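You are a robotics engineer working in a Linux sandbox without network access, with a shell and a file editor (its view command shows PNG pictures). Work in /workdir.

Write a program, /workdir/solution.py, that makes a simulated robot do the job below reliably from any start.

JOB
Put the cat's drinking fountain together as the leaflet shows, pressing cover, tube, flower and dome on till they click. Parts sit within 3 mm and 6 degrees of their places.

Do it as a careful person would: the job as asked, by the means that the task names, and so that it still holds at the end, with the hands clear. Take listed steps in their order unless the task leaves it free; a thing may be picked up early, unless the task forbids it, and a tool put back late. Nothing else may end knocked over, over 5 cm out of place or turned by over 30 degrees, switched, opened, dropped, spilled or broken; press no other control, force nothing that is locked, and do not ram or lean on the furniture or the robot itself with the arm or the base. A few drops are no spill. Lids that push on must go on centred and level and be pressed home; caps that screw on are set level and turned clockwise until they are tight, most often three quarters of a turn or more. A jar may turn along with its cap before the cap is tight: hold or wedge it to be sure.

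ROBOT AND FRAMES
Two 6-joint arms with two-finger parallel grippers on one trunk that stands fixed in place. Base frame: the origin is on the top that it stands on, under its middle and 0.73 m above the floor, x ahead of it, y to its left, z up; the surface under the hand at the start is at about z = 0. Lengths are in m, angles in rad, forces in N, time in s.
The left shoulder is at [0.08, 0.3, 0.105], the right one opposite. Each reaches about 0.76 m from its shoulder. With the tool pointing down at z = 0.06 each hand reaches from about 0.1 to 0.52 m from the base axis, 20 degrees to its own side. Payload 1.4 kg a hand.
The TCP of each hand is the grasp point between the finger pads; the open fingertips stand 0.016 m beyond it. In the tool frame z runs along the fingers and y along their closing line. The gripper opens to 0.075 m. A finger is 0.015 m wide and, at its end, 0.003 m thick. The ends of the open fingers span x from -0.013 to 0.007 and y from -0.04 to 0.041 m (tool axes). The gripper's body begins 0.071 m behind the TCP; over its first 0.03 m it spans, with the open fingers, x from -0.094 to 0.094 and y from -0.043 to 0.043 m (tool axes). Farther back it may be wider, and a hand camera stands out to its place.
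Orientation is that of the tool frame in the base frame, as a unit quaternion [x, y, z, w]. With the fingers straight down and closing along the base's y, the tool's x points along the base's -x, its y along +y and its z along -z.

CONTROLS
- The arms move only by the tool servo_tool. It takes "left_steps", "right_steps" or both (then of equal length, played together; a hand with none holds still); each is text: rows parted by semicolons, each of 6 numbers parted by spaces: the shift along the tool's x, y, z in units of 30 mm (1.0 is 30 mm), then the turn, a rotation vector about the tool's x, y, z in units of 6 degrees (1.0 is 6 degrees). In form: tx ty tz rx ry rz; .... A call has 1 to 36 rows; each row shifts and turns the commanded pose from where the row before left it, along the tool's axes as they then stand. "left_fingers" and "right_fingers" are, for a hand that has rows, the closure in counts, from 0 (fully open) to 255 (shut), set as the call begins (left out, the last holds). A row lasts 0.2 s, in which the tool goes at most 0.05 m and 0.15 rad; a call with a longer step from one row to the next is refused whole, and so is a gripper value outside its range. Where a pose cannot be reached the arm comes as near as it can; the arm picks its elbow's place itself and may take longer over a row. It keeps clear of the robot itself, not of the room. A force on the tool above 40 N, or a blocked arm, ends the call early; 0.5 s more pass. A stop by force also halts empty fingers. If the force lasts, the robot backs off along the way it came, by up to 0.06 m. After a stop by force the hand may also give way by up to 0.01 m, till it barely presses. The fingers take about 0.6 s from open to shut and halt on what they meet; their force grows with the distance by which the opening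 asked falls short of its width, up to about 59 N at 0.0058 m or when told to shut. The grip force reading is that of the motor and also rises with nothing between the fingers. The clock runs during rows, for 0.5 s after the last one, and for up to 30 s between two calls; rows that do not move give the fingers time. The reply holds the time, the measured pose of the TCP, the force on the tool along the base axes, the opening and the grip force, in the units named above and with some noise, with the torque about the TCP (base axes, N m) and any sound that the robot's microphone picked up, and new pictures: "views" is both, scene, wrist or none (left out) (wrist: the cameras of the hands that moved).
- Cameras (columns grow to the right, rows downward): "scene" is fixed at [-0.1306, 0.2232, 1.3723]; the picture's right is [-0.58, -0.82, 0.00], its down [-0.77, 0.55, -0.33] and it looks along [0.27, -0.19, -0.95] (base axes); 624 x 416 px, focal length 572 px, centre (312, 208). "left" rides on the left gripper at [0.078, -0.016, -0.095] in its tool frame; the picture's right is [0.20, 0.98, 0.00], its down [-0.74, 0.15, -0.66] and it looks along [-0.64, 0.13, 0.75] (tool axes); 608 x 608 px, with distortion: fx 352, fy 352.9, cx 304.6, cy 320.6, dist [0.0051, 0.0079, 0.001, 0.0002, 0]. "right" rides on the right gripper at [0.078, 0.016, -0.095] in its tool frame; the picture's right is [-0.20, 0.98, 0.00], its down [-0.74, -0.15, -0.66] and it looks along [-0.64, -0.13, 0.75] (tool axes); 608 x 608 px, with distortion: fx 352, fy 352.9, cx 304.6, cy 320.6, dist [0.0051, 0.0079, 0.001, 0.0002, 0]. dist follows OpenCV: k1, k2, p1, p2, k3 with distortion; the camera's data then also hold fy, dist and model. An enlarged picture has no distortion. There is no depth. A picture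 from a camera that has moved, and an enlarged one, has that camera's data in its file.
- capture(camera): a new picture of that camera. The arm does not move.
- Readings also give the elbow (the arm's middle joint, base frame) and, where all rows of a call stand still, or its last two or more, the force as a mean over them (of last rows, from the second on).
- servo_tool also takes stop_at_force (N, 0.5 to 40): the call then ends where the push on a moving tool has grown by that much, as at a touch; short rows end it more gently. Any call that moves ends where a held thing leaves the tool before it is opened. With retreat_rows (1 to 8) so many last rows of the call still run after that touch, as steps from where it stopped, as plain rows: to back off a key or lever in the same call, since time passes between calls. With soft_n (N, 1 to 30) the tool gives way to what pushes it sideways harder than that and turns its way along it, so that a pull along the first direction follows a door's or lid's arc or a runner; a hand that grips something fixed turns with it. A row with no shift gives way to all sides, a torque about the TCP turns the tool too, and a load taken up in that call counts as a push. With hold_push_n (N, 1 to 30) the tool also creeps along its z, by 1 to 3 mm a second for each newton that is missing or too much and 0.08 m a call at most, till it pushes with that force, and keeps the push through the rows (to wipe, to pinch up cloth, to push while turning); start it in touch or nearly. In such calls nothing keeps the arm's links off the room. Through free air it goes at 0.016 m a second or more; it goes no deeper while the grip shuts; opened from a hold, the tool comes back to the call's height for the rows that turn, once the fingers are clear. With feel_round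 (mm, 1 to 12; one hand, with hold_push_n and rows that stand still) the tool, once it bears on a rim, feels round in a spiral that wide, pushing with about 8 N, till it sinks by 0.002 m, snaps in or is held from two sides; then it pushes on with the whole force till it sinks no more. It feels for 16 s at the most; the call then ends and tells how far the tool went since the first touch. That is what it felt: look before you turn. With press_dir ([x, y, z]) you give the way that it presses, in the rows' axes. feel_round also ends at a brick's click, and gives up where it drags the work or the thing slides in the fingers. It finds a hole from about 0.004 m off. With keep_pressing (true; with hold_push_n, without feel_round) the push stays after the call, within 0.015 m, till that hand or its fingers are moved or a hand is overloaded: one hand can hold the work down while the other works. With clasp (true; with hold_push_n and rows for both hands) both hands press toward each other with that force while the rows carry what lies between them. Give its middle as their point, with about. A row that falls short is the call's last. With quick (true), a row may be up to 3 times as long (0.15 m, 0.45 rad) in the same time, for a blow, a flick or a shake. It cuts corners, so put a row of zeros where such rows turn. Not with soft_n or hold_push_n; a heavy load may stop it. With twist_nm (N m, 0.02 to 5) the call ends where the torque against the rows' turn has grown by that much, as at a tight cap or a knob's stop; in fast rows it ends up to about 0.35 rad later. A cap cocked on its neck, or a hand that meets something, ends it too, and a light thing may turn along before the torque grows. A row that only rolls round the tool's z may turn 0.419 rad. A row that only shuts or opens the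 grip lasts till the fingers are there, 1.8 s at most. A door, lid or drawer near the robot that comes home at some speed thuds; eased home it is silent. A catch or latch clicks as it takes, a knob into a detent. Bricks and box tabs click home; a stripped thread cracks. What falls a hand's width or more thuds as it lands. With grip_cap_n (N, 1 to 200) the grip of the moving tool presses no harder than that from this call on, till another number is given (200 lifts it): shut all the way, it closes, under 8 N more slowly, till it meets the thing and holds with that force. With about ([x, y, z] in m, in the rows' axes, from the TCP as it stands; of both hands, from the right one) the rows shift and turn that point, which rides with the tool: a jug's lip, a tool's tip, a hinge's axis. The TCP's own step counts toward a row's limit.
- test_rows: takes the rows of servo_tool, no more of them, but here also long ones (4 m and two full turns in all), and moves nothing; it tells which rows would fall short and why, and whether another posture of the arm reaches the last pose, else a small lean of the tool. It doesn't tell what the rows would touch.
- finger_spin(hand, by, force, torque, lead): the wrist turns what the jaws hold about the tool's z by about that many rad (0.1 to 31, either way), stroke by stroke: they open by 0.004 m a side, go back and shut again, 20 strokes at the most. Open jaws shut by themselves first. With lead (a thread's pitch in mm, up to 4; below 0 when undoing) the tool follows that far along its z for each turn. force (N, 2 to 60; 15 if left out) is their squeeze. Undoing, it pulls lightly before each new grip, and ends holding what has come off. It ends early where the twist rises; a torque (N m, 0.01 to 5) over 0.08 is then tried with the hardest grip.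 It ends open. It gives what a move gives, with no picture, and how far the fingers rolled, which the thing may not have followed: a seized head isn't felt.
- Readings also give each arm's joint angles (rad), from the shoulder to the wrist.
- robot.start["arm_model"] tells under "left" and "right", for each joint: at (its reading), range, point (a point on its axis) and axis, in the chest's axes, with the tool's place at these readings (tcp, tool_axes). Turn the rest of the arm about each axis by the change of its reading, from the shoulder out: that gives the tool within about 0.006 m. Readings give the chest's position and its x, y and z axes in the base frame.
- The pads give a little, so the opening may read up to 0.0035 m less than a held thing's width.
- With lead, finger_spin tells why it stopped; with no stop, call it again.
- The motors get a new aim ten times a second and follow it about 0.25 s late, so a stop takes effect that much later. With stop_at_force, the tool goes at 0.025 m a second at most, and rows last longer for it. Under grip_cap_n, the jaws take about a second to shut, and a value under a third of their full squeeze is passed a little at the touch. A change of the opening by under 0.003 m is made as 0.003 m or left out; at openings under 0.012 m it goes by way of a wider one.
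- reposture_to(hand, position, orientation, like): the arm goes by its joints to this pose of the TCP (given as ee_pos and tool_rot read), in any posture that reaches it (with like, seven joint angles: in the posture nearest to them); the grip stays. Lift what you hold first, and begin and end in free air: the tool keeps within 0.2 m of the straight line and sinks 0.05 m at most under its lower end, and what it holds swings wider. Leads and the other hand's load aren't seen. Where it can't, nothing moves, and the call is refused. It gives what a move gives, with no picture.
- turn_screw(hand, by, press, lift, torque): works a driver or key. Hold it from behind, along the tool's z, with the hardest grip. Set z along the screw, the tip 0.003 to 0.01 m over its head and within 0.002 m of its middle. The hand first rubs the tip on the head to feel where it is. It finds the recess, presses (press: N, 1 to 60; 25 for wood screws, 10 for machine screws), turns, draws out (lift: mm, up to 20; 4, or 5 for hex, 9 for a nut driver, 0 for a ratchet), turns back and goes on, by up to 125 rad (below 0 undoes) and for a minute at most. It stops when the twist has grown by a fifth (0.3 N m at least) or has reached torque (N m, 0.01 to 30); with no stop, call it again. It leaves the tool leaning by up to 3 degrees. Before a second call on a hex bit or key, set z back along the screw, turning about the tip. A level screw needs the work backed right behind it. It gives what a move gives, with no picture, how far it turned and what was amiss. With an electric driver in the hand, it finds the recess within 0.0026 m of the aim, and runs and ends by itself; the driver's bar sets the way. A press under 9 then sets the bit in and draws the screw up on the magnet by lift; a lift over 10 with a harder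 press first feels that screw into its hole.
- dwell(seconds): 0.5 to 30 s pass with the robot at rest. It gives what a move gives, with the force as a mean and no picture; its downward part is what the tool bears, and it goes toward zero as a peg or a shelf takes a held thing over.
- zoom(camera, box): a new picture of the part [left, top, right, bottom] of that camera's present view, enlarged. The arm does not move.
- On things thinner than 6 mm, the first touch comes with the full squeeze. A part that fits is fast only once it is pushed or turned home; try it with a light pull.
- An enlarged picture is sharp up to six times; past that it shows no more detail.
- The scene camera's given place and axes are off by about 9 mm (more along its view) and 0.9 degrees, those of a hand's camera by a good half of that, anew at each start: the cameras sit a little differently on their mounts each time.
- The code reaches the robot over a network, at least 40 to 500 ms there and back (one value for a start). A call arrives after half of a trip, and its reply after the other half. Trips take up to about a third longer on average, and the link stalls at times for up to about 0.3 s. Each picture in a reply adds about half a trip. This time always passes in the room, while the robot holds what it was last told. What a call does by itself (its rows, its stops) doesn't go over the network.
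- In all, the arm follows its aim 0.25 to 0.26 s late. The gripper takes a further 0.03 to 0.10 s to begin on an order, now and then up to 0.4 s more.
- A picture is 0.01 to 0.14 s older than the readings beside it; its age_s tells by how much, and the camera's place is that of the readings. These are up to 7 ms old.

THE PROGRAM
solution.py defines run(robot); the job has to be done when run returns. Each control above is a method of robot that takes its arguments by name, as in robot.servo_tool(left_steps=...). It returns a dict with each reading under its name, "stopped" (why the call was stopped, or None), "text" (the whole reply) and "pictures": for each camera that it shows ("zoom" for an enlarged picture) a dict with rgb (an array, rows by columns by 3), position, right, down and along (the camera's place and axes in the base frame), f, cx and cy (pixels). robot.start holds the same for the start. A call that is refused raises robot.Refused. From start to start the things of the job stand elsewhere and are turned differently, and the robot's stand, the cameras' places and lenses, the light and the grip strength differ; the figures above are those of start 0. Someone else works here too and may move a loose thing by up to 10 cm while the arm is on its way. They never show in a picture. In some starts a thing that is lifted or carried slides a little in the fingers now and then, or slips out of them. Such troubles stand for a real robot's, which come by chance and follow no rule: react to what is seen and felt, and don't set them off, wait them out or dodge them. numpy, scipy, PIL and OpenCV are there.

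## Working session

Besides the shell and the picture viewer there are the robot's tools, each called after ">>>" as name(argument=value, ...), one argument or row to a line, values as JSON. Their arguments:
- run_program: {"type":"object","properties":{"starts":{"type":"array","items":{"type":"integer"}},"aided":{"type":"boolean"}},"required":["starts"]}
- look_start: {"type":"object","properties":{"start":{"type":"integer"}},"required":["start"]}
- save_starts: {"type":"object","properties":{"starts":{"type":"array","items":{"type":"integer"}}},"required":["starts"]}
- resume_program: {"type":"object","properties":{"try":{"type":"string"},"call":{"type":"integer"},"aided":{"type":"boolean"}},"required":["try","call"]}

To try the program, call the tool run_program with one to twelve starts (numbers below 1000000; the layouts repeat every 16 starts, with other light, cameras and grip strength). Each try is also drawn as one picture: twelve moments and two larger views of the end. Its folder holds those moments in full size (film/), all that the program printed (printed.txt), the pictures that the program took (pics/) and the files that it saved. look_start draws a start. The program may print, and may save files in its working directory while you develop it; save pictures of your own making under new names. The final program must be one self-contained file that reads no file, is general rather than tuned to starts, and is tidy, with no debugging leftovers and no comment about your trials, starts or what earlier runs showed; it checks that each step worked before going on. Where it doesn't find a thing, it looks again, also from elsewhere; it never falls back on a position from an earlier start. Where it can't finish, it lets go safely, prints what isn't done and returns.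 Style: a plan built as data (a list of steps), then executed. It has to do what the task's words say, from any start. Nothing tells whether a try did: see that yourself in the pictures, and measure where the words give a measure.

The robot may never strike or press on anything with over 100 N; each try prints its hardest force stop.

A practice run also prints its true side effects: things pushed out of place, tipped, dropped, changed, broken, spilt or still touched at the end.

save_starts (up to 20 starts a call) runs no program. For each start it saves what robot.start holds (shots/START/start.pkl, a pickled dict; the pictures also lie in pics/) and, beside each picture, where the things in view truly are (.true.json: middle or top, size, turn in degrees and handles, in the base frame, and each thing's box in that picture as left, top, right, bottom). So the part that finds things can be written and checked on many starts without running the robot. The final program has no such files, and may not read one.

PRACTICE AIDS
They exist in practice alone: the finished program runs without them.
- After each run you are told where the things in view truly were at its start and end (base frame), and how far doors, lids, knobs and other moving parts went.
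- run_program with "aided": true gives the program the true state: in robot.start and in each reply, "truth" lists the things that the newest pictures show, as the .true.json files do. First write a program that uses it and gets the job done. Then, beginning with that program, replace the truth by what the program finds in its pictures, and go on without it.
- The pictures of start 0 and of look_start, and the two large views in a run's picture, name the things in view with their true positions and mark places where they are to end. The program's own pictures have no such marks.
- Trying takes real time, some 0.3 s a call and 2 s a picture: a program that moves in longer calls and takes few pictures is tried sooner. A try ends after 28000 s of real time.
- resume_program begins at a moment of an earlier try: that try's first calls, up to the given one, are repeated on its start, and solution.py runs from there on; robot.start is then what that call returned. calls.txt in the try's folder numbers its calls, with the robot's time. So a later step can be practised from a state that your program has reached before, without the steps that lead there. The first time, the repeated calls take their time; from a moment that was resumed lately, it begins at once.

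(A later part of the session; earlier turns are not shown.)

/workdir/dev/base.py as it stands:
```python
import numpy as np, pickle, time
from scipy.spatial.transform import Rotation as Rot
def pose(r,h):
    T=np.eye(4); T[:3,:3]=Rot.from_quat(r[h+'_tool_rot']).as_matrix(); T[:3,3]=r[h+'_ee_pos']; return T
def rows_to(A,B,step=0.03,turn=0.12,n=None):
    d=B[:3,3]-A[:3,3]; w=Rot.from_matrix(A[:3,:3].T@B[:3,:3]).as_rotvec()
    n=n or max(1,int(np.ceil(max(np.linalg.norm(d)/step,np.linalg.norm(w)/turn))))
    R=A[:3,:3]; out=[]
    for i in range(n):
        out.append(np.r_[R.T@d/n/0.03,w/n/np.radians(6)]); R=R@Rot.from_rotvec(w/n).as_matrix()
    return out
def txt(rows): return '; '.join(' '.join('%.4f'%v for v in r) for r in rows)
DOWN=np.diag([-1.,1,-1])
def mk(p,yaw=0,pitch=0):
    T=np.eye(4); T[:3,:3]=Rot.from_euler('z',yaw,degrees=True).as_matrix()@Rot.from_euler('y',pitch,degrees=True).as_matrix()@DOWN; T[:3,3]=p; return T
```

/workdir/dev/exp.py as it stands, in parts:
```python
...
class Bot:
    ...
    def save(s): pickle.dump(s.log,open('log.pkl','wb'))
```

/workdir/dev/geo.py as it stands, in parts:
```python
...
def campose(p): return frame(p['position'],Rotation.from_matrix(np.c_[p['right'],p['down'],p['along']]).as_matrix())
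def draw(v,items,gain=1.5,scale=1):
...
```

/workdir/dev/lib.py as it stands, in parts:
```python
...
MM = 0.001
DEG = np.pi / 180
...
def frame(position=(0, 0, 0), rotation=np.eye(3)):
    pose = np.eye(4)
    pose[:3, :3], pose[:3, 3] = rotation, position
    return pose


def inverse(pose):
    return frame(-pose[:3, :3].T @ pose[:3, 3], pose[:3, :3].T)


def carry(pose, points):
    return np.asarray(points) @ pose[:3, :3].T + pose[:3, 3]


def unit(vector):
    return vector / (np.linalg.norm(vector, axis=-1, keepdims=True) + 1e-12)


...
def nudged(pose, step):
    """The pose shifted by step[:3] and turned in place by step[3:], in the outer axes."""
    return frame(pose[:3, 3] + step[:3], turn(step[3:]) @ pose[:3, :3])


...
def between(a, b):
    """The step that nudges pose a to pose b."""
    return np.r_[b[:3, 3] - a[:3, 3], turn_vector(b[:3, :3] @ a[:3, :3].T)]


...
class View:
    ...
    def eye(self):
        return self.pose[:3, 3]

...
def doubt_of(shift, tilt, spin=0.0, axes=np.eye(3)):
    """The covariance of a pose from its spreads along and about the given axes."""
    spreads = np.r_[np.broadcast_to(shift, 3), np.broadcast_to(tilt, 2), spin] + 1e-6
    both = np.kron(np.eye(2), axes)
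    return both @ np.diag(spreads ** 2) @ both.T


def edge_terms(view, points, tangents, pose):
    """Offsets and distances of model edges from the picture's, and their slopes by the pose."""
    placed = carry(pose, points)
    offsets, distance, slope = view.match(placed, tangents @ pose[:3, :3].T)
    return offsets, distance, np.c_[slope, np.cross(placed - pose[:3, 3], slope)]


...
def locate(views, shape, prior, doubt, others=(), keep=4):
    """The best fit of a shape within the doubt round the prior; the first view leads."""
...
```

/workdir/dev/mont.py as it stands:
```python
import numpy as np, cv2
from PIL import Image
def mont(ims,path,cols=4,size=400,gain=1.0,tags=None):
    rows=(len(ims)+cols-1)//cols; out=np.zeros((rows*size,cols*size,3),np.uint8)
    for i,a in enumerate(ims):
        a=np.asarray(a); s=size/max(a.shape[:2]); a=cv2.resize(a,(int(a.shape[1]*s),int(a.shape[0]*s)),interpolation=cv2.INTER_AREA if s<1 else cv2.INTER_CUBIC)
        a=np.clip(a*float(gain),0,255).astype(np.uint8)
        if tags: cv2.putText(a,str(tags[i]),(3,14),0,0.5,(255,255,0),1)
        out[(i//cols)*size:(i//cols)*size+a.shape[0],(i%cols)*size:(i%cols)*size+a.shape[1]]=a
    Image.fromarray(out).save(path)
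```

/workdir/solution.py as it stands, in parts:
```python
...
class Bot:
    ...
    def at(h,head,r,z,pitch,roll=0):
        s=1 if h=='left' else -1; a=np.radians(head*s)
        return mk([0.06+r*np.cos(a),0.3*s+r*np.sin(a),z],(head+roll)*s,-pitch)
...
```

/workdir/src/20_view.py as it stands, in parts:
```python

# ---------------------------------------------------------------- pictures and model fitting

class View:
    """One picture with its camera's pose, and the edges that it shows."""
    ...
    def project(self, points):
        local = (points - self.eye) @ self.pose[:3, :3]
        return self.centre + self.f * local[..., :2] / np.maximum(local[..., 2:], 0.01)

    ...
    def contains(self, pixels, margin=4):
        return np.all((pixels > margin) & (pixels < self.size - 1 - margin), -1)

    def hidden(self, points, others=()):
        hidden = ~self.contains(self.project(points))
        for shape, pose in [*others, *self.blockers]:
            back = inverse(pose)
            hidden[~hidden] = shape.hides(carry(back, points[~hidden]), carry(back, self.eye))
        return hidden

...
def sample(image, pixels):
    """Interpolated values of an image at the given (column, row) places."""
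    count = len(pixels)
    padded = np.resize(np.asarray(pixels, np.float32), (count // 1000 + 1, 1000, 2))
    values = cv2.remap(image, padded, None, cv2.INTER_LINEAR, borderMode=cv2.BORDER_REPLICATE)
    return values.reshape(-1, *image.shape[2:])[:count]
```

>>> run_program(
  starts=[1,3,7,8,11],
  aided=true,
)

```text
start 1: the program ran to its end; ended at 36 s after 52 calls; force stops 0; side effects: none; picture: runs/008_start1/film.png
truly, at the start (base frame, m): cordless pump middle [0.263, 0.215, 0.024], turned 132.0 degrees; impeller middle [0.241, -0.109, 0.021], turned 37.0 degrees; foam ring middle [0.106, -0.119, 0.01], turned 18.0 degrees; filter dish middle [0.449, 0.222, 0.022], turned -22.0 degrees; carbon filter middle [0.243, 0.307, 0.019], turned 90.0 degrees; carbon filter middle [0.243, -0.337, 0.019], turned -90.0 degrees; drinking plate middle [0.4, -0.225, 0.021], turned -90.0 degrees; impeller cover middle [0.154, -0.246, 0.018], turned 13.0 degrees; riser tube middle [0.129, 0.225, 0.008], turned -100.0 degrees; flower spout middle [0.094, 0.08, 0.013], turned 105.0 degrees; flower dome middle [0.275, -0.22, 0.018], turned 74.0 degrees; fountain leaflet middle [0.632, -0.186, 0.133], turned -91.0 degrees; fountain basin middle [0.375, -0.015, 0.047], turned -90.0 degrees; drying board middle [0.33, -0.015, 0.012], turned -90.0 degrees; linen napkin middle [0.568, -0.602, 0.131], its own corners [[0.735, -0.441, 0.132], [0.431, -0.437, 0.134], [0.413, -0.744, 0.131], [0.718, -0.749, 0.131]], 100% lying open; badge stand leaflet middle [0.175, -0.309, -0.207], turned -180.0 degrees
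truly, at the end (base frame, m): cordless pump middle [0.263, 0.215, 0.024], turned 132.0 degrees; impeller middle [0.241, -0.109, 0.021], turned 37.0 degrees; foam ring middle [0.106, -0.119, 0.01], turned 18.0 degrees; filter dish middle [0.449, 0.222, 0.022], turned -22.0 degrees; carbon filter middle [0.243, 0.307, 0.019], turned 90.0 degrees; carbon filter middle [0.243, -0.337, 0.019], turned -90.0 degrees; drinking plate middle [0.4, -0.225, 0.021], turned -90.0 degrees; impeller cover middle [0.154, -0.246, 0.018], turned 13.0 degrees; riser tube middle [0.129, 0.225, 0.008], turned -100.0 degrees; flower spout middle [0.094, 0.08, 0.013], turned 105.0 degrees; flower dome middle [0.275, -0.22, 0.018], turned 74.0 degrees; fountain leaflet middle [0.632, -0.186, 0.133], turned -91.0 degrees; fountain basin middle [0.375, -0.015, 0.047], turned -90.0 degrees; drying board middle [0.33, -0.015, 0.012], turned -90.0 degrees; linen napkin middle [0.568, -0.602, 0.131], its own corners [[0.735, -0.441, 0.132], [0.431, -0.437, 0.134], [0.413, -0.744, 0.131], [0.718, -0.749, 0.131]], 100% lying open

start 3: the program ran to its end; ended at 38 s after 52 calls; force stops 0; side effects: none; picture: runs/008_start3/film.png
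truly, at the start (base frame, m): cordless pump middle [0.075, 0.171, 0.015], turned 47.0 degrees; impeller middle [0.125, 0.062, 0.012], turned 122.0 degrees; foam ring middle [0.24, -0.167, 0.019], turned -74.0 degrees; filter dish middle [0.479, 0.226, 0.022], turned 22.0 degrees; carbon filter middle [0.285, 0.296, 0.019], turned 89.0 degrees; carbon filter middle [0.202, -0.323, 0.019], turned 75.0 degrees; drinking plate middle [0.4, -0.225, 0.021], turned -90.0 degrees; impeller cover middle [0.155, -0.119, 0.018], turned 124.0 degrees; riser tube middle [0.304, -0.349, 0.017], turned 25.0 degrees; flower dome middle [0.169, -0.193, 0.018], turned -71.0 degrees; fountain leaflet middle [0.638, -0.129, 0.133], turned -99.0 degrees; fountain basin middle [0.375, -0.015, 0.047], turned -90.0 degrees; drying board middle [0.33, -0.015, 0.012], turned -90.0 degrees; linen napkin middle [0.568, -0.602, 0.131], its own corners [[0.735, -0.441, 0.132], [0.431, -0.437, 0.134], [0.413, -0.744, 0.131], [0.718, -0.749, 0.131]], 100% lying open
truly, at the end (base frame, m): cordless pump middle [0.075, 0.171, 0.015], turned 47.0 degrees; impeller middle [0.125, 0.062, 0.012], turned 122.0 degrees; foam ring middle [0.24, -0.167, 0.019], turned -74.0 degrees; filter dish middle [0.479, 0.226, 0.022], turned 22.0 degrees; carbon filter middle [0.285, 0.296, 0.019], turned 89.0 degrees; carbon filter middle [0.202, -0.323, 0.019], turned 75.0 degrees; drinking plate middle [0.4, -0.225, 0.021], turned -90.0 degrees; impeller cover middle [0.155, -0.119, 0.018], turned 124.0 degrees; riser tube middle [0.304, -0.349, 0.017], turned 25.0 degrees; flower spout middle [0.231, 0.136, 0.022], turned 72.0 degrees; flower dome middle [0.169, -0.193, 0.018], turned -71.0 degrees;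 fountain basin middle [0.375, -0.015, 0.047], turned -90.0 degrees; drying board middle [0.33, -0.015, 0.012], turned -90.0 degrees; fountain leaflet middle [0.638, -0.129, 0.133], turned -99.0 degrees; linen napkin middle [0.568, -0.602, 0.131], its own corners [[0.735, -0.441, 0.132], [0.431, -0.437, 0.134], [0.413, -0.744, 0.131], [0.718, -0.749, 0.131]], 100% lying open

start 7: the program ran to its end; ended at 64 s after 50 calls; force stops 0; side effects: none; picture: runs/008_start7/film.png
truly, at the start (base frame, m): cordless pump middle [0.222, 0.11, 0.024], turned -90.0 degrees; impeller middle [0.113, 0.12, 0.012], turned 50.0 degrees; foam ring middle [0.21, -0.201, 0.019], turned 113.0 degrees; filter dish middle [0.466, 0.216, 0.022], turned -25.0 degrees; carbon filter middle [0.216, 0.31, 0.019], turned 101.0 degrees; carbon filter middle [0.207, -0.328, 0.019], turned 61.0 degrees; drinking plate middle [0.4, -0.225, 0.021], turned -90.0 degrees; riser tube middle [0.251, -0.078, 0.017], turned -65.0 degrees; flower spout middle [0.156, 0.202, 0.019], turned -161.0 degrees; flower dome middle [0.367, -0.363, 0.018], turned -180.0 degrees; fountain leaflet middle [0.63, -0.128, 0.133], turned -89.0 degrees; fountain basin middle [0.375, -0.015, 0.047], turned -90.0 degrees; drying board middle [0.33, -0.015, 0.012], turned -90.0 degrees; linen napkin middle [0.568, -0.602, 0.131], its own corners [[0.735, -0.441, 0.132], [0.431, -0.437, 0.134], [0.413, -0.744, 0.131], [0.718, -0.749, 0.131]], 100% lying open
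truly, at the end (base frame, m): cordless pump middle [0.222, 0.11, 0.024], turned -90.0 degrees; impeller middle [0.113, 0.12, 0.012], turned 50.0 degrees; foam ring middle [0.21, -0.201, 0.019], turned 113.0 degrees; filter dish middle [0.466, 0.216, 0.022], turned -25.0 degrees; carbon filter middle [0.216, 0.31, 0.019], turned 101.0 degrees; carbon filter middle [0.207, -0.328, 0.019], turned 61.0 degrees; drinking plate middle [0.4, -0.225, 0.021], turned -90.0 degrees; riser tube middle [0.251, -0.078, 0.017], turned -65.0 degrees; flower spout middle [0.156, 0.202, 0.019], turned -161.0 degrees; flower dome middle [0.367, -0.363, 0.018], turned -180.0 degrees; fountain basin middle [0.375, -0.015, 0.047], turned -90.0 degrees; fountain leaflet middle [0.63, -0.128, 0.133], turned -89.0 degrees; drying board middle [0.33, -0.015, 0.012], turned -90.0 degrees; linen napkin middle [0.568, -0.602, 0.131], its own corners [[0.735, -0.441, 0.132], [0.431, -0.437, 0.134], [0.413, -0.744, 0.131], [0.718, -0.749, 0.131]], 100% lying open

start 8: the program ran to its end; ended at 52 s after 50 calls; force stops 0; side effects: none; picture: runs/008_start8/film.png
truly, at the start (base frame, m): cordless pump middle [0.222, 0.089, 0.024], turned 73.0 degrees; impeller middle [0.095, 0.135, 0.012], turned -80.0 degrees; filter dish middle [0.442, 0.267, 0.022], turned 2.0 degrees; carbon filter middle [0.228, 0.335, 0.019], turned 142.0 degrees; carbon filter middle [0.154, -0.344, 0.017], turned -177.0 degrees; drinking plate middle [0.4, -0.225, 0.021], turned -90.0 degrees; impeller cover middle [0.157, 0.066, 0.018], turned 21.0 degrees; riser tube middle [0.15, 0.219, 0.008], turned -178.0 degrees; flower spout middle [0.18, -0.033, 0.022], turned 21.0 degrees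; flower dome middle [0.324, -0.35, 0.018], turned 167.0 degrees; fountain basin middle [0.375, -0.015, 0.047], turned -90.0 degrees; drying board middle [0.33, -0.015, 0.012], turned -90.0 degrees; fountain leaflet middle [0.656, -0.092, 0.133], turned -100.0 degrees; linen napkin middle [0.568, -0.602, 0.131], its own corners [[0.735, -0.441, 0.132], [0.431, -0.437, 0.134], [0.413, -0.744, 0.131], [0.718, -0.749, 0.131]], 100% lying open; hub leaflet middle [0.61, -0.309, -0.207], turned -180.0 degrees; badge stand leaflet middle [0.175, -0.309, -0.207], turned -180.0 degrees
truly, at the end (base frame, m): cordless pump middle [0.222, 0.089, 0.024], turned 73.0 degrees; impeller middle [0.095, 0.135, 0.012], turned -80.0 degrees; foam ring middle [0.262, -0.242, 0.019], turned 171.0 degrees; filter dish middle [0.442, 0.267, 0.022], turned 2.0 degrees; carbon filter middle [0.228, 0.335, 0.019], turned 142.0 degrees; carbon filter middle [0.154, -0.344, 0.017], turned -177.0 degrees; drinking plate middle [0.4, -0.225, 0.021], turned -90.0 degrees; impeller cover middle [0.157, 0.066, 0.018], turned 21.0 degrees; riser tube middle [0.15, 0.219, 0.008], turned -178.0 degrees; flower spout middle [0.18, -0.033, 0.022], turned 21.0 degrees; flower dome middle [0.324, -0.35, 0.018], turned 167.0 degrees; fountain basin middle [0.375, -0.015, 0.047], turned -90.0 degrees; drying board middle [0.33, -0.015, 0.012], turned -90.0 degrees; fountain leaflet middle [0.656, -0.092, 0.133], turned -100.0 degrees; linen napkin middle [0.568, -0.602, 0.131], its own corners [[0.735, -0.441, 0.132], [0.431, -0.437, 0.134], [0.413, -0.744, 0.131], [0.718, -0.749, 0.131]], 100% lying open

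start 11: the program ran to its end; ended at 59 s after 50 calls; force stops 0; side effects: none; picture: runs/008_start11/film.png
truly, at the start (base frame, m): cordless pump middle [0.188, -0.135, 0.024], turned 122.0 degrees; impeller middle [0.167, -0.193, 0.021], turned -40.0 degrees; foam ring middle [0.226, -0.033, 0.019], turned -39.0 degrees; filter dish middle [0.461, 0.259, 0.022], turned 115.0 degrees; carbon filter middle [0.243, 0.357, 0.019], turned 90.0 degrees; carbon filter middle [0.243, -0.287, 0.019], turned -90.0 degrees; drinking plate middle [0.4, -0.175, 0.021], turned -90.0 degrees; impeller cover middle [0.182, 0.073, 0.021], turned -47.0 degrees; riser tube middle [0.151, -0.102, 0.014], turned -60.0 degrees; flower spout middle [0.249, 0.26, 0.022], turned -8.0 degrees; flower dome middle [0.223, -0.209, 0.018], turned -149.0 degrees; fountain basin middle [0.375, 0.035, 0.047], turned -90.0 degrees; drying board middle [0.33, 0.035, 0.012], turned -90.0 degrees; fountain leaflet middle [0.642, -0.106, 0.133], turned -86.0 degrees; linen napkin middle [0.568, -0.552, 0.131], its own corners [[0.735, -0.391, 0.132], [0.431, -0.387, 0.134], [0.413, -0.694, 0.131], [0.718, -0.699, 0.131]], 100% lying open
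truly, at the end (base frame, m): cordless pump middle [0.188, -0.135, 0.024], turned 122.0 degrees; impeller middle [0.167, -0.193, 0.021], turned -40.0 degrees; foam ring middle [0.226, -0.033, 0.019], turned -39.0 degrees; filter dish middle [0.461, 0.259, 0.022], turned 115.0 degrees; carbon filter middle [0.243, 0.357, 0.019], turned 90.0 degrees; carbon filter middle [0.243, -0.287, 0.019], turned -90.0 degrees; drinking plate middle [0.4, -0.175, 0.021], turned -90.0 degrees; impeller cover middle [0.182, 0.073, 0.021], turned -47.0 degrees; riser tube middle [0.151, -0.102, 0.014], turned -60.0 degrees; flower spout middle [0.249, 0.26, 0.022], turned -8.0 degrees; flower dome middle [0.223, -0.209, 0.018], turned -149.0 degrees; fountain basin middle [0.375, 0.035, 0.047], turned -90.0 degrees; drying board middle [0.33, 0.035, 0.012], turned -90.0 degrees; linen napkin middle [0.568, -0.552, 0.131], its own corners [[0.735, -0.391, 0.132], [0.431, -0.387, 0.134], [0.413, -0.694, 0.131], [0.718, -0.699, 0.131]], 100% lying open; fountain leaflet middle [0.642, -0.106, 0.133], turned -86.0 degrees
```

```bash
cd /workdir
cd dev; python3 - <<'EOF'
from mont import *
import pickle
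ims=[]
for s in (1,3):
    L=pickle.load(open(f'../runs/008_start{s}/log.pkl','rb'))
    ims+=[l['pic']['rgb'] for l in L if l['tag'].startswith('side')]
ims=[ims[1],ims[2],ims[3]]+[l['pic']['rgb'] for l in L if l['tag'] in('open','z128','z255') and l['cam']=='left']
mont([(255*(a/255.)**0.6).astype(np.uint8) for a in ims],'../pics/a.png',cols=3,size=560)
EOF
```

```text
(no output)
```

View /workdir/pics/a.png

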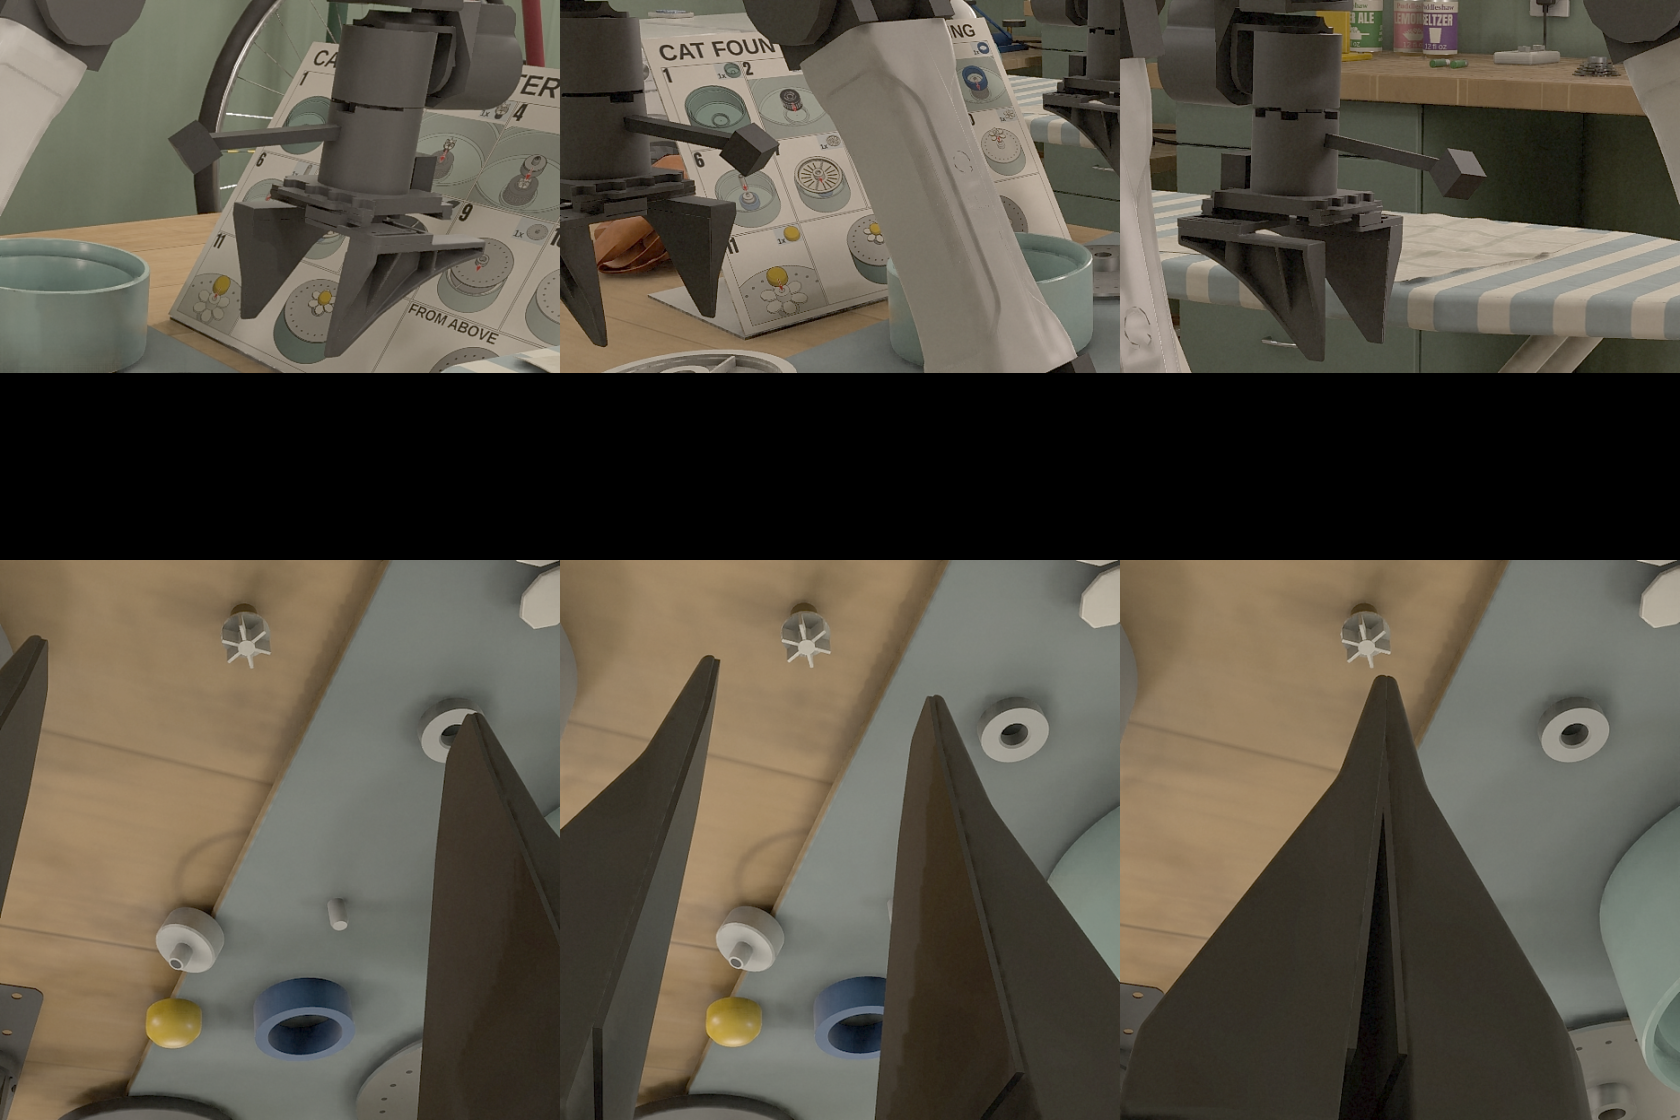

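```bash
cd /workdir/dev; cat > t3.py <<'EOF'
from geo import *
from base import pose
np.set_printoptions(precision=1,suppress=True,linewidth=170)
img=np.zeros((900,1500,3),np.uint8)+255
cols=[(255,0,0),(0,160,0),(0,0,255),(200,0,200)]
res={}
for s in (1,3,7,8,11):
  L=pickle.load(open(f'../runs/008_start{s}/log.pkl','rb'))
  for h in ('left','right'):
    curves=[]
    for tag in ('s5','f128'):
        l=[l for l in L if l['tag']==tag and l['cam']==h][0]
        C=inverse(pose(l['r'],h))@campose(l['pic']); v=View(l['pic'],C); gap=l['r'][h+'_finger_gap']
        l2=[l for l in L if l['tag']=={'s5':'open','f128':'z128'}[tag] and l['cam']==h][0]; v2=View(l2['pic'],C)
        phis=np.radians(np.arange(-31,-72,-0.5)); ss=np.arange(-1.1,0.9,0.0005)*(1 if h=='right' else -1); ss=np.sort(ss)
        d=np.stack([np.sin(phis)[:,None]+0*ss,ss+0*phis[:,None],np.cos(phis)[:,None]+0*ss],-1)
        g=sample(v.rgb.astype(np.float32).mean(2),v.project(v.eye+0.1*d).reshape(-1,2)).reshape(d.shape[:2])
        p2=v2.project(v.eye+0.1*d).reshape(-1,2); g2=sample(v2.rgb.astype(np.float32).mean(2),p2).reshape(d.shape[:2]); ins=v2.contains(p2).reshape(d.shape[:2])
        g=np.where(ins,g2*np.median(g[ins])/np.median(g2[ins]),g)
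        curves.append((g,gap))
        if s==3 and h=='left': Image.fromarray(np.clip(cv2.resize(g,(1000,400))*2,0,255).astype(np.uint8)).save(f'../pics/e_{tag}.png')
    print(s,h,C[:3,3]*1000,C[:3,:3].round(3).tolist(),[c[1] for c in curves])
EOF
python3 t3.py; python3 - <<'EOF'
import pickle
from mont import *
L=pickle.load(open('../runs/008_start3/log.pkl','rb'))
ims=[]
for tag in ('s5','f128'):
    l=[l for l in L if l['tag']==tag and l['cam']=='left'][0]
    a=(255*(l['pic']['rgb'][230:]/255.)**0.55).astype(np.uint8); a=cv2.resize(a,None,fx=1.5,fy=1.5,interpolation=cv2.INTER_CUBIC)
    for x in range(0,608,50): cv2.line(a,(int(x*1.5),0),(int(x*1.5),8),(255,255,0)); cv2.putText(a,str(x),(int(x*1.5),20),0,.4,(255,255,0))
    for y in range(250,608,50): cv2.line(a,(0,int((y-230)*1.5)),(8,int((y-230)*1.5)),(255,255,0)); cv2.putText(a,str(y),(10,int((y-230)*1.5)),0,.4,(255,255,0))
    ims.append(a)
Image.fromarray(np.hstack(ims)).save('../pics/a.png')
EOF
```

```text
1 left [ 76.7 -15.9 -95.3] [[0.204, -0.74, -0.641], [0.979, 0.154, 0.133], [0.001, -0.655, 0.756]] [0.0751, 0.0371]
1 right [ 78.4  16.1 -94.1] [[-0.203, -0.737, -0.645], [0.979, -0.153, -0.134], [-0.0, -0.658, 0.753]] [0.0751, 0.0371]
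3 left [ 78.9 -15.7 -94.9] [[0.203, -0.738, -0.643], [0.979, 0.154, 0.132], [0.001, -0.657, 0.754]] [0.075, 0.037]
3 right [ 77.4  15.9 -94.1] [[-0.203, -0.739, -0.642], [0.979, -0.152, -0.134], [0.001, -0.656, 0.755]] [0.075, 0.037]
7 left [ 78.4 -16.7 -95.2] [[0.202, -0.739, -0.643], [0.979, 0.153, 0.132], [0.001, -0.656, 0.754]] [0.0751, 0.037]
7 right [ 78.   16.2 -94.1] [[-0.202, -0.738, -0.644], [0.979, -0.154, -0.132], [-0.002, -0.657, 0.754]] [0.0751, 0.037]
8 left [ 78.7 -15.4 -95.1] [[0.202, -0.738, -0.643], [0.979, 0.153, 0.133], [0.001, -0.657, 0.754]] [0.075, 0.037]
8 right [ 77.6  16.2 -94.1] [[-0.203, -0.74, -0.642], [0.979, -0.152, -0.134], [0.002, -0.655, 0.755]] [0.075, 0.037]
11 left [ 78.9 -15.8 -94.9] [[0.203, -0.739, -0.643], [0.979, 0.152, 0.134], [-0.001, -0.657, 0.754]] [0.0751, 0.0371]
11 right [ 77.7  15.9 -93.9] [[-0.203, -0.738, -0.644], [0.979, -0.153, -0.134], [0.001, -0.657, 0.753]] [0.0751, 0.0371]
```

View /workdir/pics/a.png

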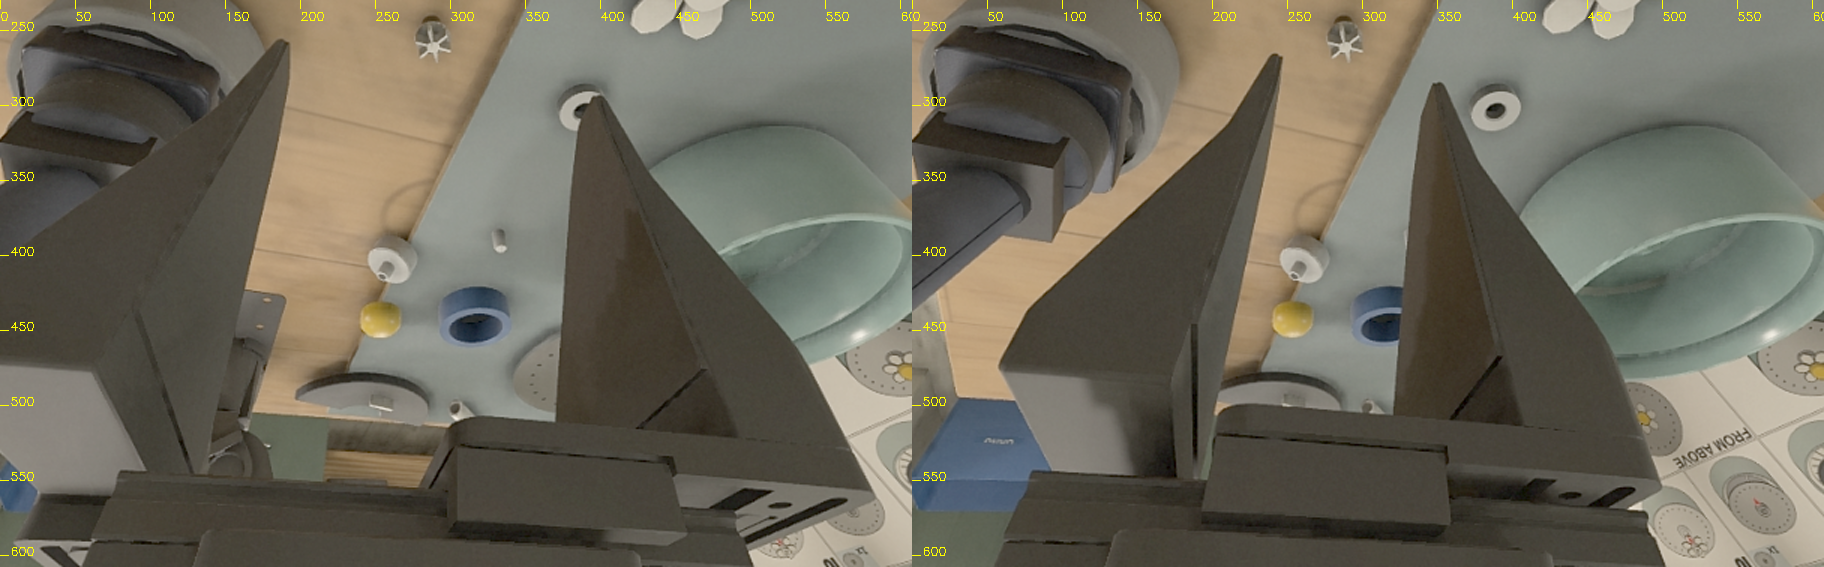

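```bash
cd /workdir/dev; cat > t3.py <<'EOF'
from geo import *
from base import pose
from scipy.optimize import least_squares
np.set_printoptions(precision=2,suppress=True,linewidth=170)
L=pickle.load(open('../runs/008_start3/log.pkl','rb'))
l=[l for l in L if l['tag']=='s5' and l['cam']=='left'][0]
C=inverse(pose(l['r'],'left'))@campose(l['pic']); v=View(l['pic'],C)
def tri(a,b,sg):
    a=np.array(a)/1.5+[0,230]-0.2; b=(np.array(b)-[912,0])/1.5+[0,230]-0.2
    f=lambda p:np.r_[v.project(p*MM+[0,sg*0.0375,0])-a,v.project(p*MM+[0,sg*0.0185,0])-b]
    r=least_squares(f,[0,0,0]); print(sg,r.x*[1,sg,1],r.fun)
for a,b in (((285,40),(1277,54)),((289,80),(1281,92)),((218,112),(1230,123)),((205,468),(1203,478)),((135,315),(1194,325)),((93,370),(1172,378))): tri(a,b,-1)
for a,b in (((600,96),(1438,84)),((578,135),(1421,125)),((652,177),(1481,165)),((555,418),(1394,408)),((800,345),(1608,335)),((703,370),(1500,357)),((875,490),(1662,482)),((460,418),(1225,408))): tri(a,b,1)
EOF
python3 t3.py
```

```text
-1 [ 6.76  4.93 14.8 ] [-0.    0.03  0.01 -0.03]
-1 [-0.09  2.57  8.81] [ 0.06 -0.37 -0.06  0.38]
-1 [  7.5   10.52 -14.39] [ 0.22 -1.43 -0.23  1.46]
-1 [-64.28   6.18 -54.7 ] [-0.09  1.37  0.09 -1.39]
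-1 [  7.97   6.89 -57.45] [ 0.18 -1.7  -0.18  1.77]
-1 [ 10.44   7.42 -65.93] [ 0.21 -2.29 -0.21  2.38]
1 [ 9.33 -2.53 10.19] [-0.05  0.27  0.05 -0.27]
1 [-5.01 -2.74 11.52] [-0.06  0.39  0.06 -0.38]
1 [  6.84   5.3  -13.85] [-0.04  0.26  0.04 -0.26]
1 [-53.87  -0.21 -40.72] [ 0.1  -1.19 -0.1   1.17]
1 [  7.36  20.78 -50.88] [-0.07  0.61  0.07 -0.59]
1 [  6.72   1.22 -56.48] [ 0.03 -0.34 -0.03  0.33]
1 [  7.67  20.63 -71.91] [-0.03  0.46  0.03 -0.45]
1 [  6.93 -37.68 -66.94] [-0.07  0.85  0.07 -0.82]
```

```bash
cd /workdir/dev; cat > t4.py <<'EOF'
from geo import *
from base import pose
np.set_printoptions(precision=2,suppress=True,linewidth=170)
groups={}
for s in range(16):
    st=pickle.load(open(f'../shots/{s}/start.pkl','rb'))
    for h in ('left','right'):
        p=st['pictures'][h]; groups[s,h]=[(p,st[h+'_finger_gap'])]
MOUNT={h:frame([0.078,sg*0.016,-0.095],Rotation.from_matrix([[-sg*0.203,-0.739,-0.643],[0.979,-sg*0.153,-sg*0.133],[0,-0.657,0.754]]).as_matrix()) for h,sg in (('left',-1),('right',1))}
for s in (1,3,7,8,11):
    for l in pickle.load(open(f'../runs/008_start{s}/log.pkl','rb')):
        if l['tag'] in ('open','z128','z255','f128','f255','s4'): groups[s,l['cam']].append((l['pic'],l['r'][l['cam']+'_finger_gap']))
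print([g for _,g in groups[3,'left']])
views={k:[(View(p,MOUNT[k[1]]),g) for p,g in v] for k,v in groups.items()}
# segments: pairs of free points
V=np.array([[7,2.5,12],[7.2,6.5,-12],[7.3,8,-16],[7.4,22,-48],[5,0,14.5],[-4,0,12.5],[-8,0,9],[-52,2,-38]],float)
def pts(V,gap):
    P=[];T=[]
    for sg in (-1,1):
        for k,n in zip(range(0,len(V),2),(14,14,6,18)):
            t=(np.arange(n)+.5)/n; p=V[k]+t[:,None]*(V[k+1]-V[k]); p=p*MM+[0,gap/2,0]; P.append(p*[1,sg,1]); T.append(np.tile(unit(V[k+1]-V[k])*[1,sg,1],(n,1)))
    return np.vstack(P),np.vstack(T)
class Fake:
    def __init__(s,V,gap): s.e=pts(V,gap)
    def edges(s,eye): return s.e
    def hides(s,p,e): return np.zeros(len(p),bool)
poses={}
for k,vs in views.items():
    v,g=vs[0]; f=locate([v],Fake(V,g),np.eye(4),doubt_of(0.004,0.4*DEG,0.4*DEG)); poses[k]=f.pose
keys=list(views); V0=V.copy()
for it,w in enumerate([6,5,4,3,3,2,2,1.5,1.5,1.5,1.5]):
    n=len(keys)*6+V.size; H=np.zeros((n,n)); b=np.zeros(n); sup=[]
    for i,k in enumerate(keys):
        T=poses[k]; B=np.linalg.inv(doubt_of(0.003,0.35*DEG,0.35*DEG)); ii=np.arange(6*i,6*i+6); H[np.ix_(ii,ii)]+=B; b[ii]+=B@between(T,np.eye(4))
        for v,g in views[k]:
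            P_,Tn=pts(V,g); ok=v.contains(v.project(carry(T,P_)))
            if g<0.01: ok&=np.tile(np.arange(52)<28,2)
            o,d,sl=edge_terms(v,P_[ok],Tn[ok],T); JV=[]
            for j in range(V.size):
                W=V.copy(); W.flat[j]+=1; JV.append(np.sum(sl[:,:3]*((pts(W,g)[0]-P_)[ok]@T[:3,:3].T),1))
            Jm=np.c_[sl,np.array(JV).T]; idx=np.r_[ii,np.arange(n-V.size,n)]; wt=np.maximum(1-(d/w)**2,0)**2/0.7**2
            H[np.ix_(idx,idx)]+=Jm.T@(Jm*wt[:,None]); b[idx]+=Jm.T@(wt*o); sup.append(np.mean(d<0.8))
    idx=np.arange(n-V.size,n); H[idx,idx]+=1/1.5**2; b[idx]+=(V0-V).ravel()/1.5**2
    x=np.linalg.solve(H,b); V=V+x[idx].reshape(V.shape)
    for i,k in enumerate(keys): poses[k]=nudged(poses[k],x[6*i:6*i+6])
    if it==5:
        for k,vs in views.items():
            v,g=vs[0]; poses[k]=locate([v],Fake(V,g),np.eye(4),doubt_of(0.004,0.4*DEG,0.4*DEG)).pose
print(V,np.round(sup,1))
A=np.array([between(np.eye(4),poses[k])/[MM,MM,MM,DEG,DEG,DEG] for k in keys]); print(A.mean(0),A.std(0),A[::2].mean(0),A[1::2].mean(0),np.abs(A).max(0))
pickle.dump(poses,open('mounts.pkl','wb'))
ims=[]
for k in ((3,'left'),(8,'right')):
    for j in (0,3,5): v,g=views[k][j]; ims.append(draw(v,[(Fake(V,g),poses[k])],2.0))
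mont(ims,'../pics/a.png',cols=3,size=480)
EOF
python3 t4.py
```

```text
[0.075, 0.075, 0.075, 0.037, 0.037, 0.0, 0.0]
[[  7.86   1.97  11.92]
 [  8.05   6.01 -12.08]
 [  8.35   6.9  -16.44]
 [  8.64  20.14 -48.75]
 [  4.99  -0.19  13.72]
 [ -3.98  -0.15  13.84]
 [ -8.1   -0.68   9.05]
 [-51.15   2.01 -38.77]] [1.  1.  0.9 1.  0.8 0.5 0.4 0.8 0.7 1.  1.  0.8 0.5 0.3 0.8 0.8 0.9 1.  1.  1.  0.8 0.5 0.3 0.8 0.7 1.  1.  0.7 0.5 0.3 0.9 0.8 1.  1.  1.  1.  1.  1.  0.9 1.  0.7 0.3
 0.2 0.9 0.3 1.  0.9 0.8 0.4 0.3 0.9 0.7 1.  1.  0.6 0.5 0.3 0.8 0.8 1.  1.  0.7 0.4 0.3 0.9 0.7 1.  1.  0.9 1.  1.  1.  0.8 0.5 0.4 0.8 0.7 1.  0.9 0.7 0.5 0.4 0.8 0.7
 1.  1.  0.9 0.9 0.9 1.  1.  0.9]
[ 0.6   0.24 -0.2  -0.06 -0.    0.03] [4.31 3.06 4.77 0.4  0.32 0.44] [ 1.86  0.04 -1.72 -0.4   0.08 -0.31] [-0.66  0.44  1.33  0.27 -0.09  0.37] [11.66  8.29 10.34  0.79  0.91  0.9 ]
```

View /workdir/pics/a.png

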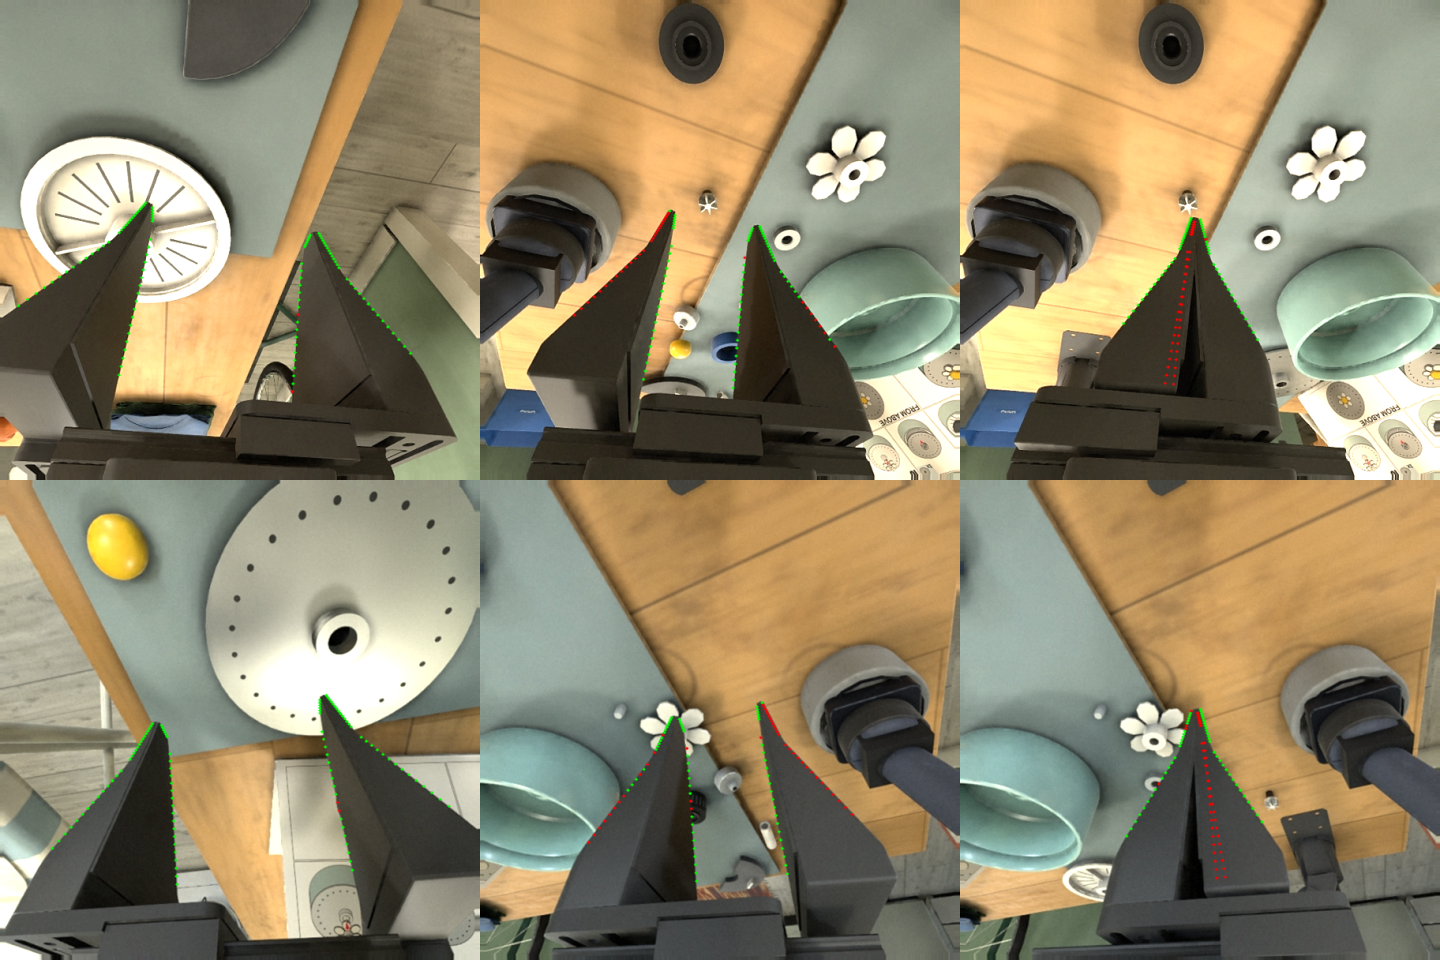

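```bash
cd /workdir/dev; sed -i "s/if l\['tag'\] in ('open','z128','z255','f128','f255','s4')/if l['tag'] in ('open','z128','f128','s4')/; s/for j in (0,3,5)/for j in (0,2,4)/" t4.py; sed -i 's/H\[idx,idx\]+=1\/1.5\*\*2; b\[idx\]+=(V0-V).ravel()\/1.5\*\*2/H[idx,idx]+=1\/2.5**2; b[idx]+=(V0-V).ravel()\/2.5**2/; s/print(V,np.round(sup,1))/print(V,np.mean(sup),np.min(sup))/' t4.py; python3 t4.py
```

```text
[0.075, 0.075, 0.075, 0.037, 0.037]
[[  7.05   3.12  12.11]
 [  7.02   7.39 -11.84]
 [  7.27   8.48 -15.8 ]
 [  7.26  21.98 -48.01]
 [  5.     0.02  14.  ]
 [ -4.01   0.01  13.91]
 [ -8.19  -0.48   9.15]
 [-51.54   2.36 -38.4 ]] 0.944577438246585 0.7727272727272727
[ 0.    0.25  0.04 -0.06 -0.    0.04] [4.37 3.11 4.84 0.22 0.34 0.27] [ 1.28  0.34 -1.51 -0.04  0.07 -0.03] [-1.27  0.16  1.6  -0.07 -0.07  0.12] [11.26  8.73 10.6   0.49  1.03  0.63]
```

```bash
cd /workdir
cd dev; cat > cal.py <<'EOF'
from geo import *
np.set_printoptions(precision=2,suppress=True,linewidth=170)
def calib(par,make,fixed,obs,widths=(12,10,8,6,5,4,3,2,2,1.5,1.5,1.5),sd=1.0,tilt=3):
    """obs: list of [views, pose, others]"""
    par=dict(par); names=[k for k in par if k not in fixed]; p0=dict(par); priors=[o[1].copy() for o in obs]
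    for w in widths:
        sh=make(par); alts=[make({**par,k:par[k]+1e-4}) for k in names]
        n=6*len(obs)+len(names); H=np.zeros((n,n)); b=np.zeros(n); sup=[]
        for i,o in enumerate(obs):
            T=o[1]; B=np.linalg.inv(doubt_of(0.01,tilt*DEG,(10 if sh.fold else 0)*DEG,T[:3,:3])); ii=np.arange(6*i,6*i+6); H[np.ix_(ii,ii)]+=B; b[ii]+=B@between(T,priors[i])
            for v in o[0]:
                eye=carry(inverse(T),v.eye); P_,Tn=sh.edges(eye); ok=~v.hidden(carry(T,P_),[(sh,T)]+list(o[2]))
                off,d,sl=edge_terms(v,P_[ok],Tn[ok],T); JV=[]
                for a in alts:
                    Q=a.edges(eye)[0]
                    JV.append(np.sum(sl[:,:3]*((Q-P_)[ok]@T[:3,:3].T),1)/1e-4 if len(Q)==len(P_) else 0*off)
                Jm=np.c_[sl,np.array(JV).T]; idx=np.r_[ii,np.arange(n-len(names),n)]; ww=w*min(1,max(0.4,v.f/1000)) if w>3 else w
                wt=np.maximum(1-(d/ww)**2,0)**2/(0.3*ww)**2*0.3
                H[np.ix_(idx,idx)]+=Jm.T@(Jm*wt[:,None]); b[idx]+=Jm.T@(wt*off); sup.append(np.mean(np.exp(-.5*d**2)))
        idx=np.arange(n-len(names),n); H[idx,idx]+=1/sd**2; b[idx]+=np.array([p0[k]-par[k] for k in names])/sd**2
        x=np.linalg.solve(H,b); C=np.linalg.inv(H)
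        for k,dx in zip(names,x[idx]): par[k]+=dx
        for i,o in enumerate(obs): o[1]=nudged(o[1],x[6*i:6*i+6])
    print('  ',', '.join('%s=%.2f(%.2f)'%(k,par[k],np.sqrt(C[j,j])) for k,j in zip(names,idx)),np.round(sup,2))
    return par
EOF
cat > t5.py <<'EOF'
from cal import *
L=pickle.load(open('../runs/006_start5/log.pkl','rb')); poses=pickle.load(open('poses6.pkl','rb'))
P['cordless pump'][0].update(h=26,hf=26,H=29.3,h2=24.7,ri=10,r1=6.8)
P['filter dish'][0].update(ri=72.5,rh=17,h1=7,h2=10,hd=9.5,hf=2)
P['drinking plate'][0].update(h1=6,h2=9,hh=9,rh=14.5)
P['impeller cover'][0].update(h1=13,h2=14,h3=22)
P['impeller'][0].update(h1=14.5,h2=15.5)
ims=[]
for n,I in (('cordless pump',(13,15)),('impeller',(27,29)),('foam ring',(31,33)),('impeller cover',(39,41)),('filter dish',(3,5)),('drinking plate',(23,25)),('flower dome',(43,45)),('holder',(17,19))):
    obs=[[[View(L[i]['pic'],campose(L[i]['pic']))],poses[i],[]] for i in I]; print(n)
    par=calib(*P[n],obs)
    for o in obs: ims.append(draw(o[0][0],[(P[n][1](par),o[1])]))
mont(ims[:12],'../pics/a.png',cols=4,size=470)
EOF
python3 t5.py
```

```text
cordless pump
   h=24.59(0.04), rc=12.62(0.02), ri=10.07(0.01), H=29.23(0.05), hf=26.08(0.07), r1=6.58(0.02), r2=5.60(0.02), h2=25.17(0.07) [0.58 0.5 ]
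impeller
   rm=5.16(0.02), h1=13.87(0.06), h2=13.86(0.06), H=23.22(0.07), rh=2.90(0.01), w=1.22(0.01), Rv=8.84(0.01) [0.59 0.55]
foam ring
   r=21.61(0.01), H=17.49(0.05) [0.89 0.82]
impeller cover
   h1=13.02(0.03), r2=15.47(0.01), h2=14.02(0.03), rn=4.95(0.02), h3=22.00(1.00), rt=3.51(0.03), H=23.68(0.05), rd=3.48(0.02) [0.7  0.77]
filter dish
   h1=9.91(0.32), h2=11.71(0.28), ri=71.96(0.04), hf=1.43(0.28), rh=18.85(0.03), H=23.62(0.28), r=9.28(0.05), ro=74.00(1.00), w=2.97(0.06), hd=9.80(0.63) [0.67 0.56]
drinking plate
   h1=6.73(0.51), h2=9.66(0.50), rh=15.09(0.21), H=23.66(0.51), r=9.28(0.05), hh=7.96(0.53) [0.73 0.74]
flower dome
   h1=10.10(0.10), r2=12.16(0.14), h2=14.61(0.17), r3=6.91(0.90), h3=17.10(0.44), H=18.00(1.00) [0.73 0.61]
holder
   H=7.84(0.05), r1=6.27(0.01), r=5.33(0.01), h=6.89(0.05) [0.89 0.77]
```

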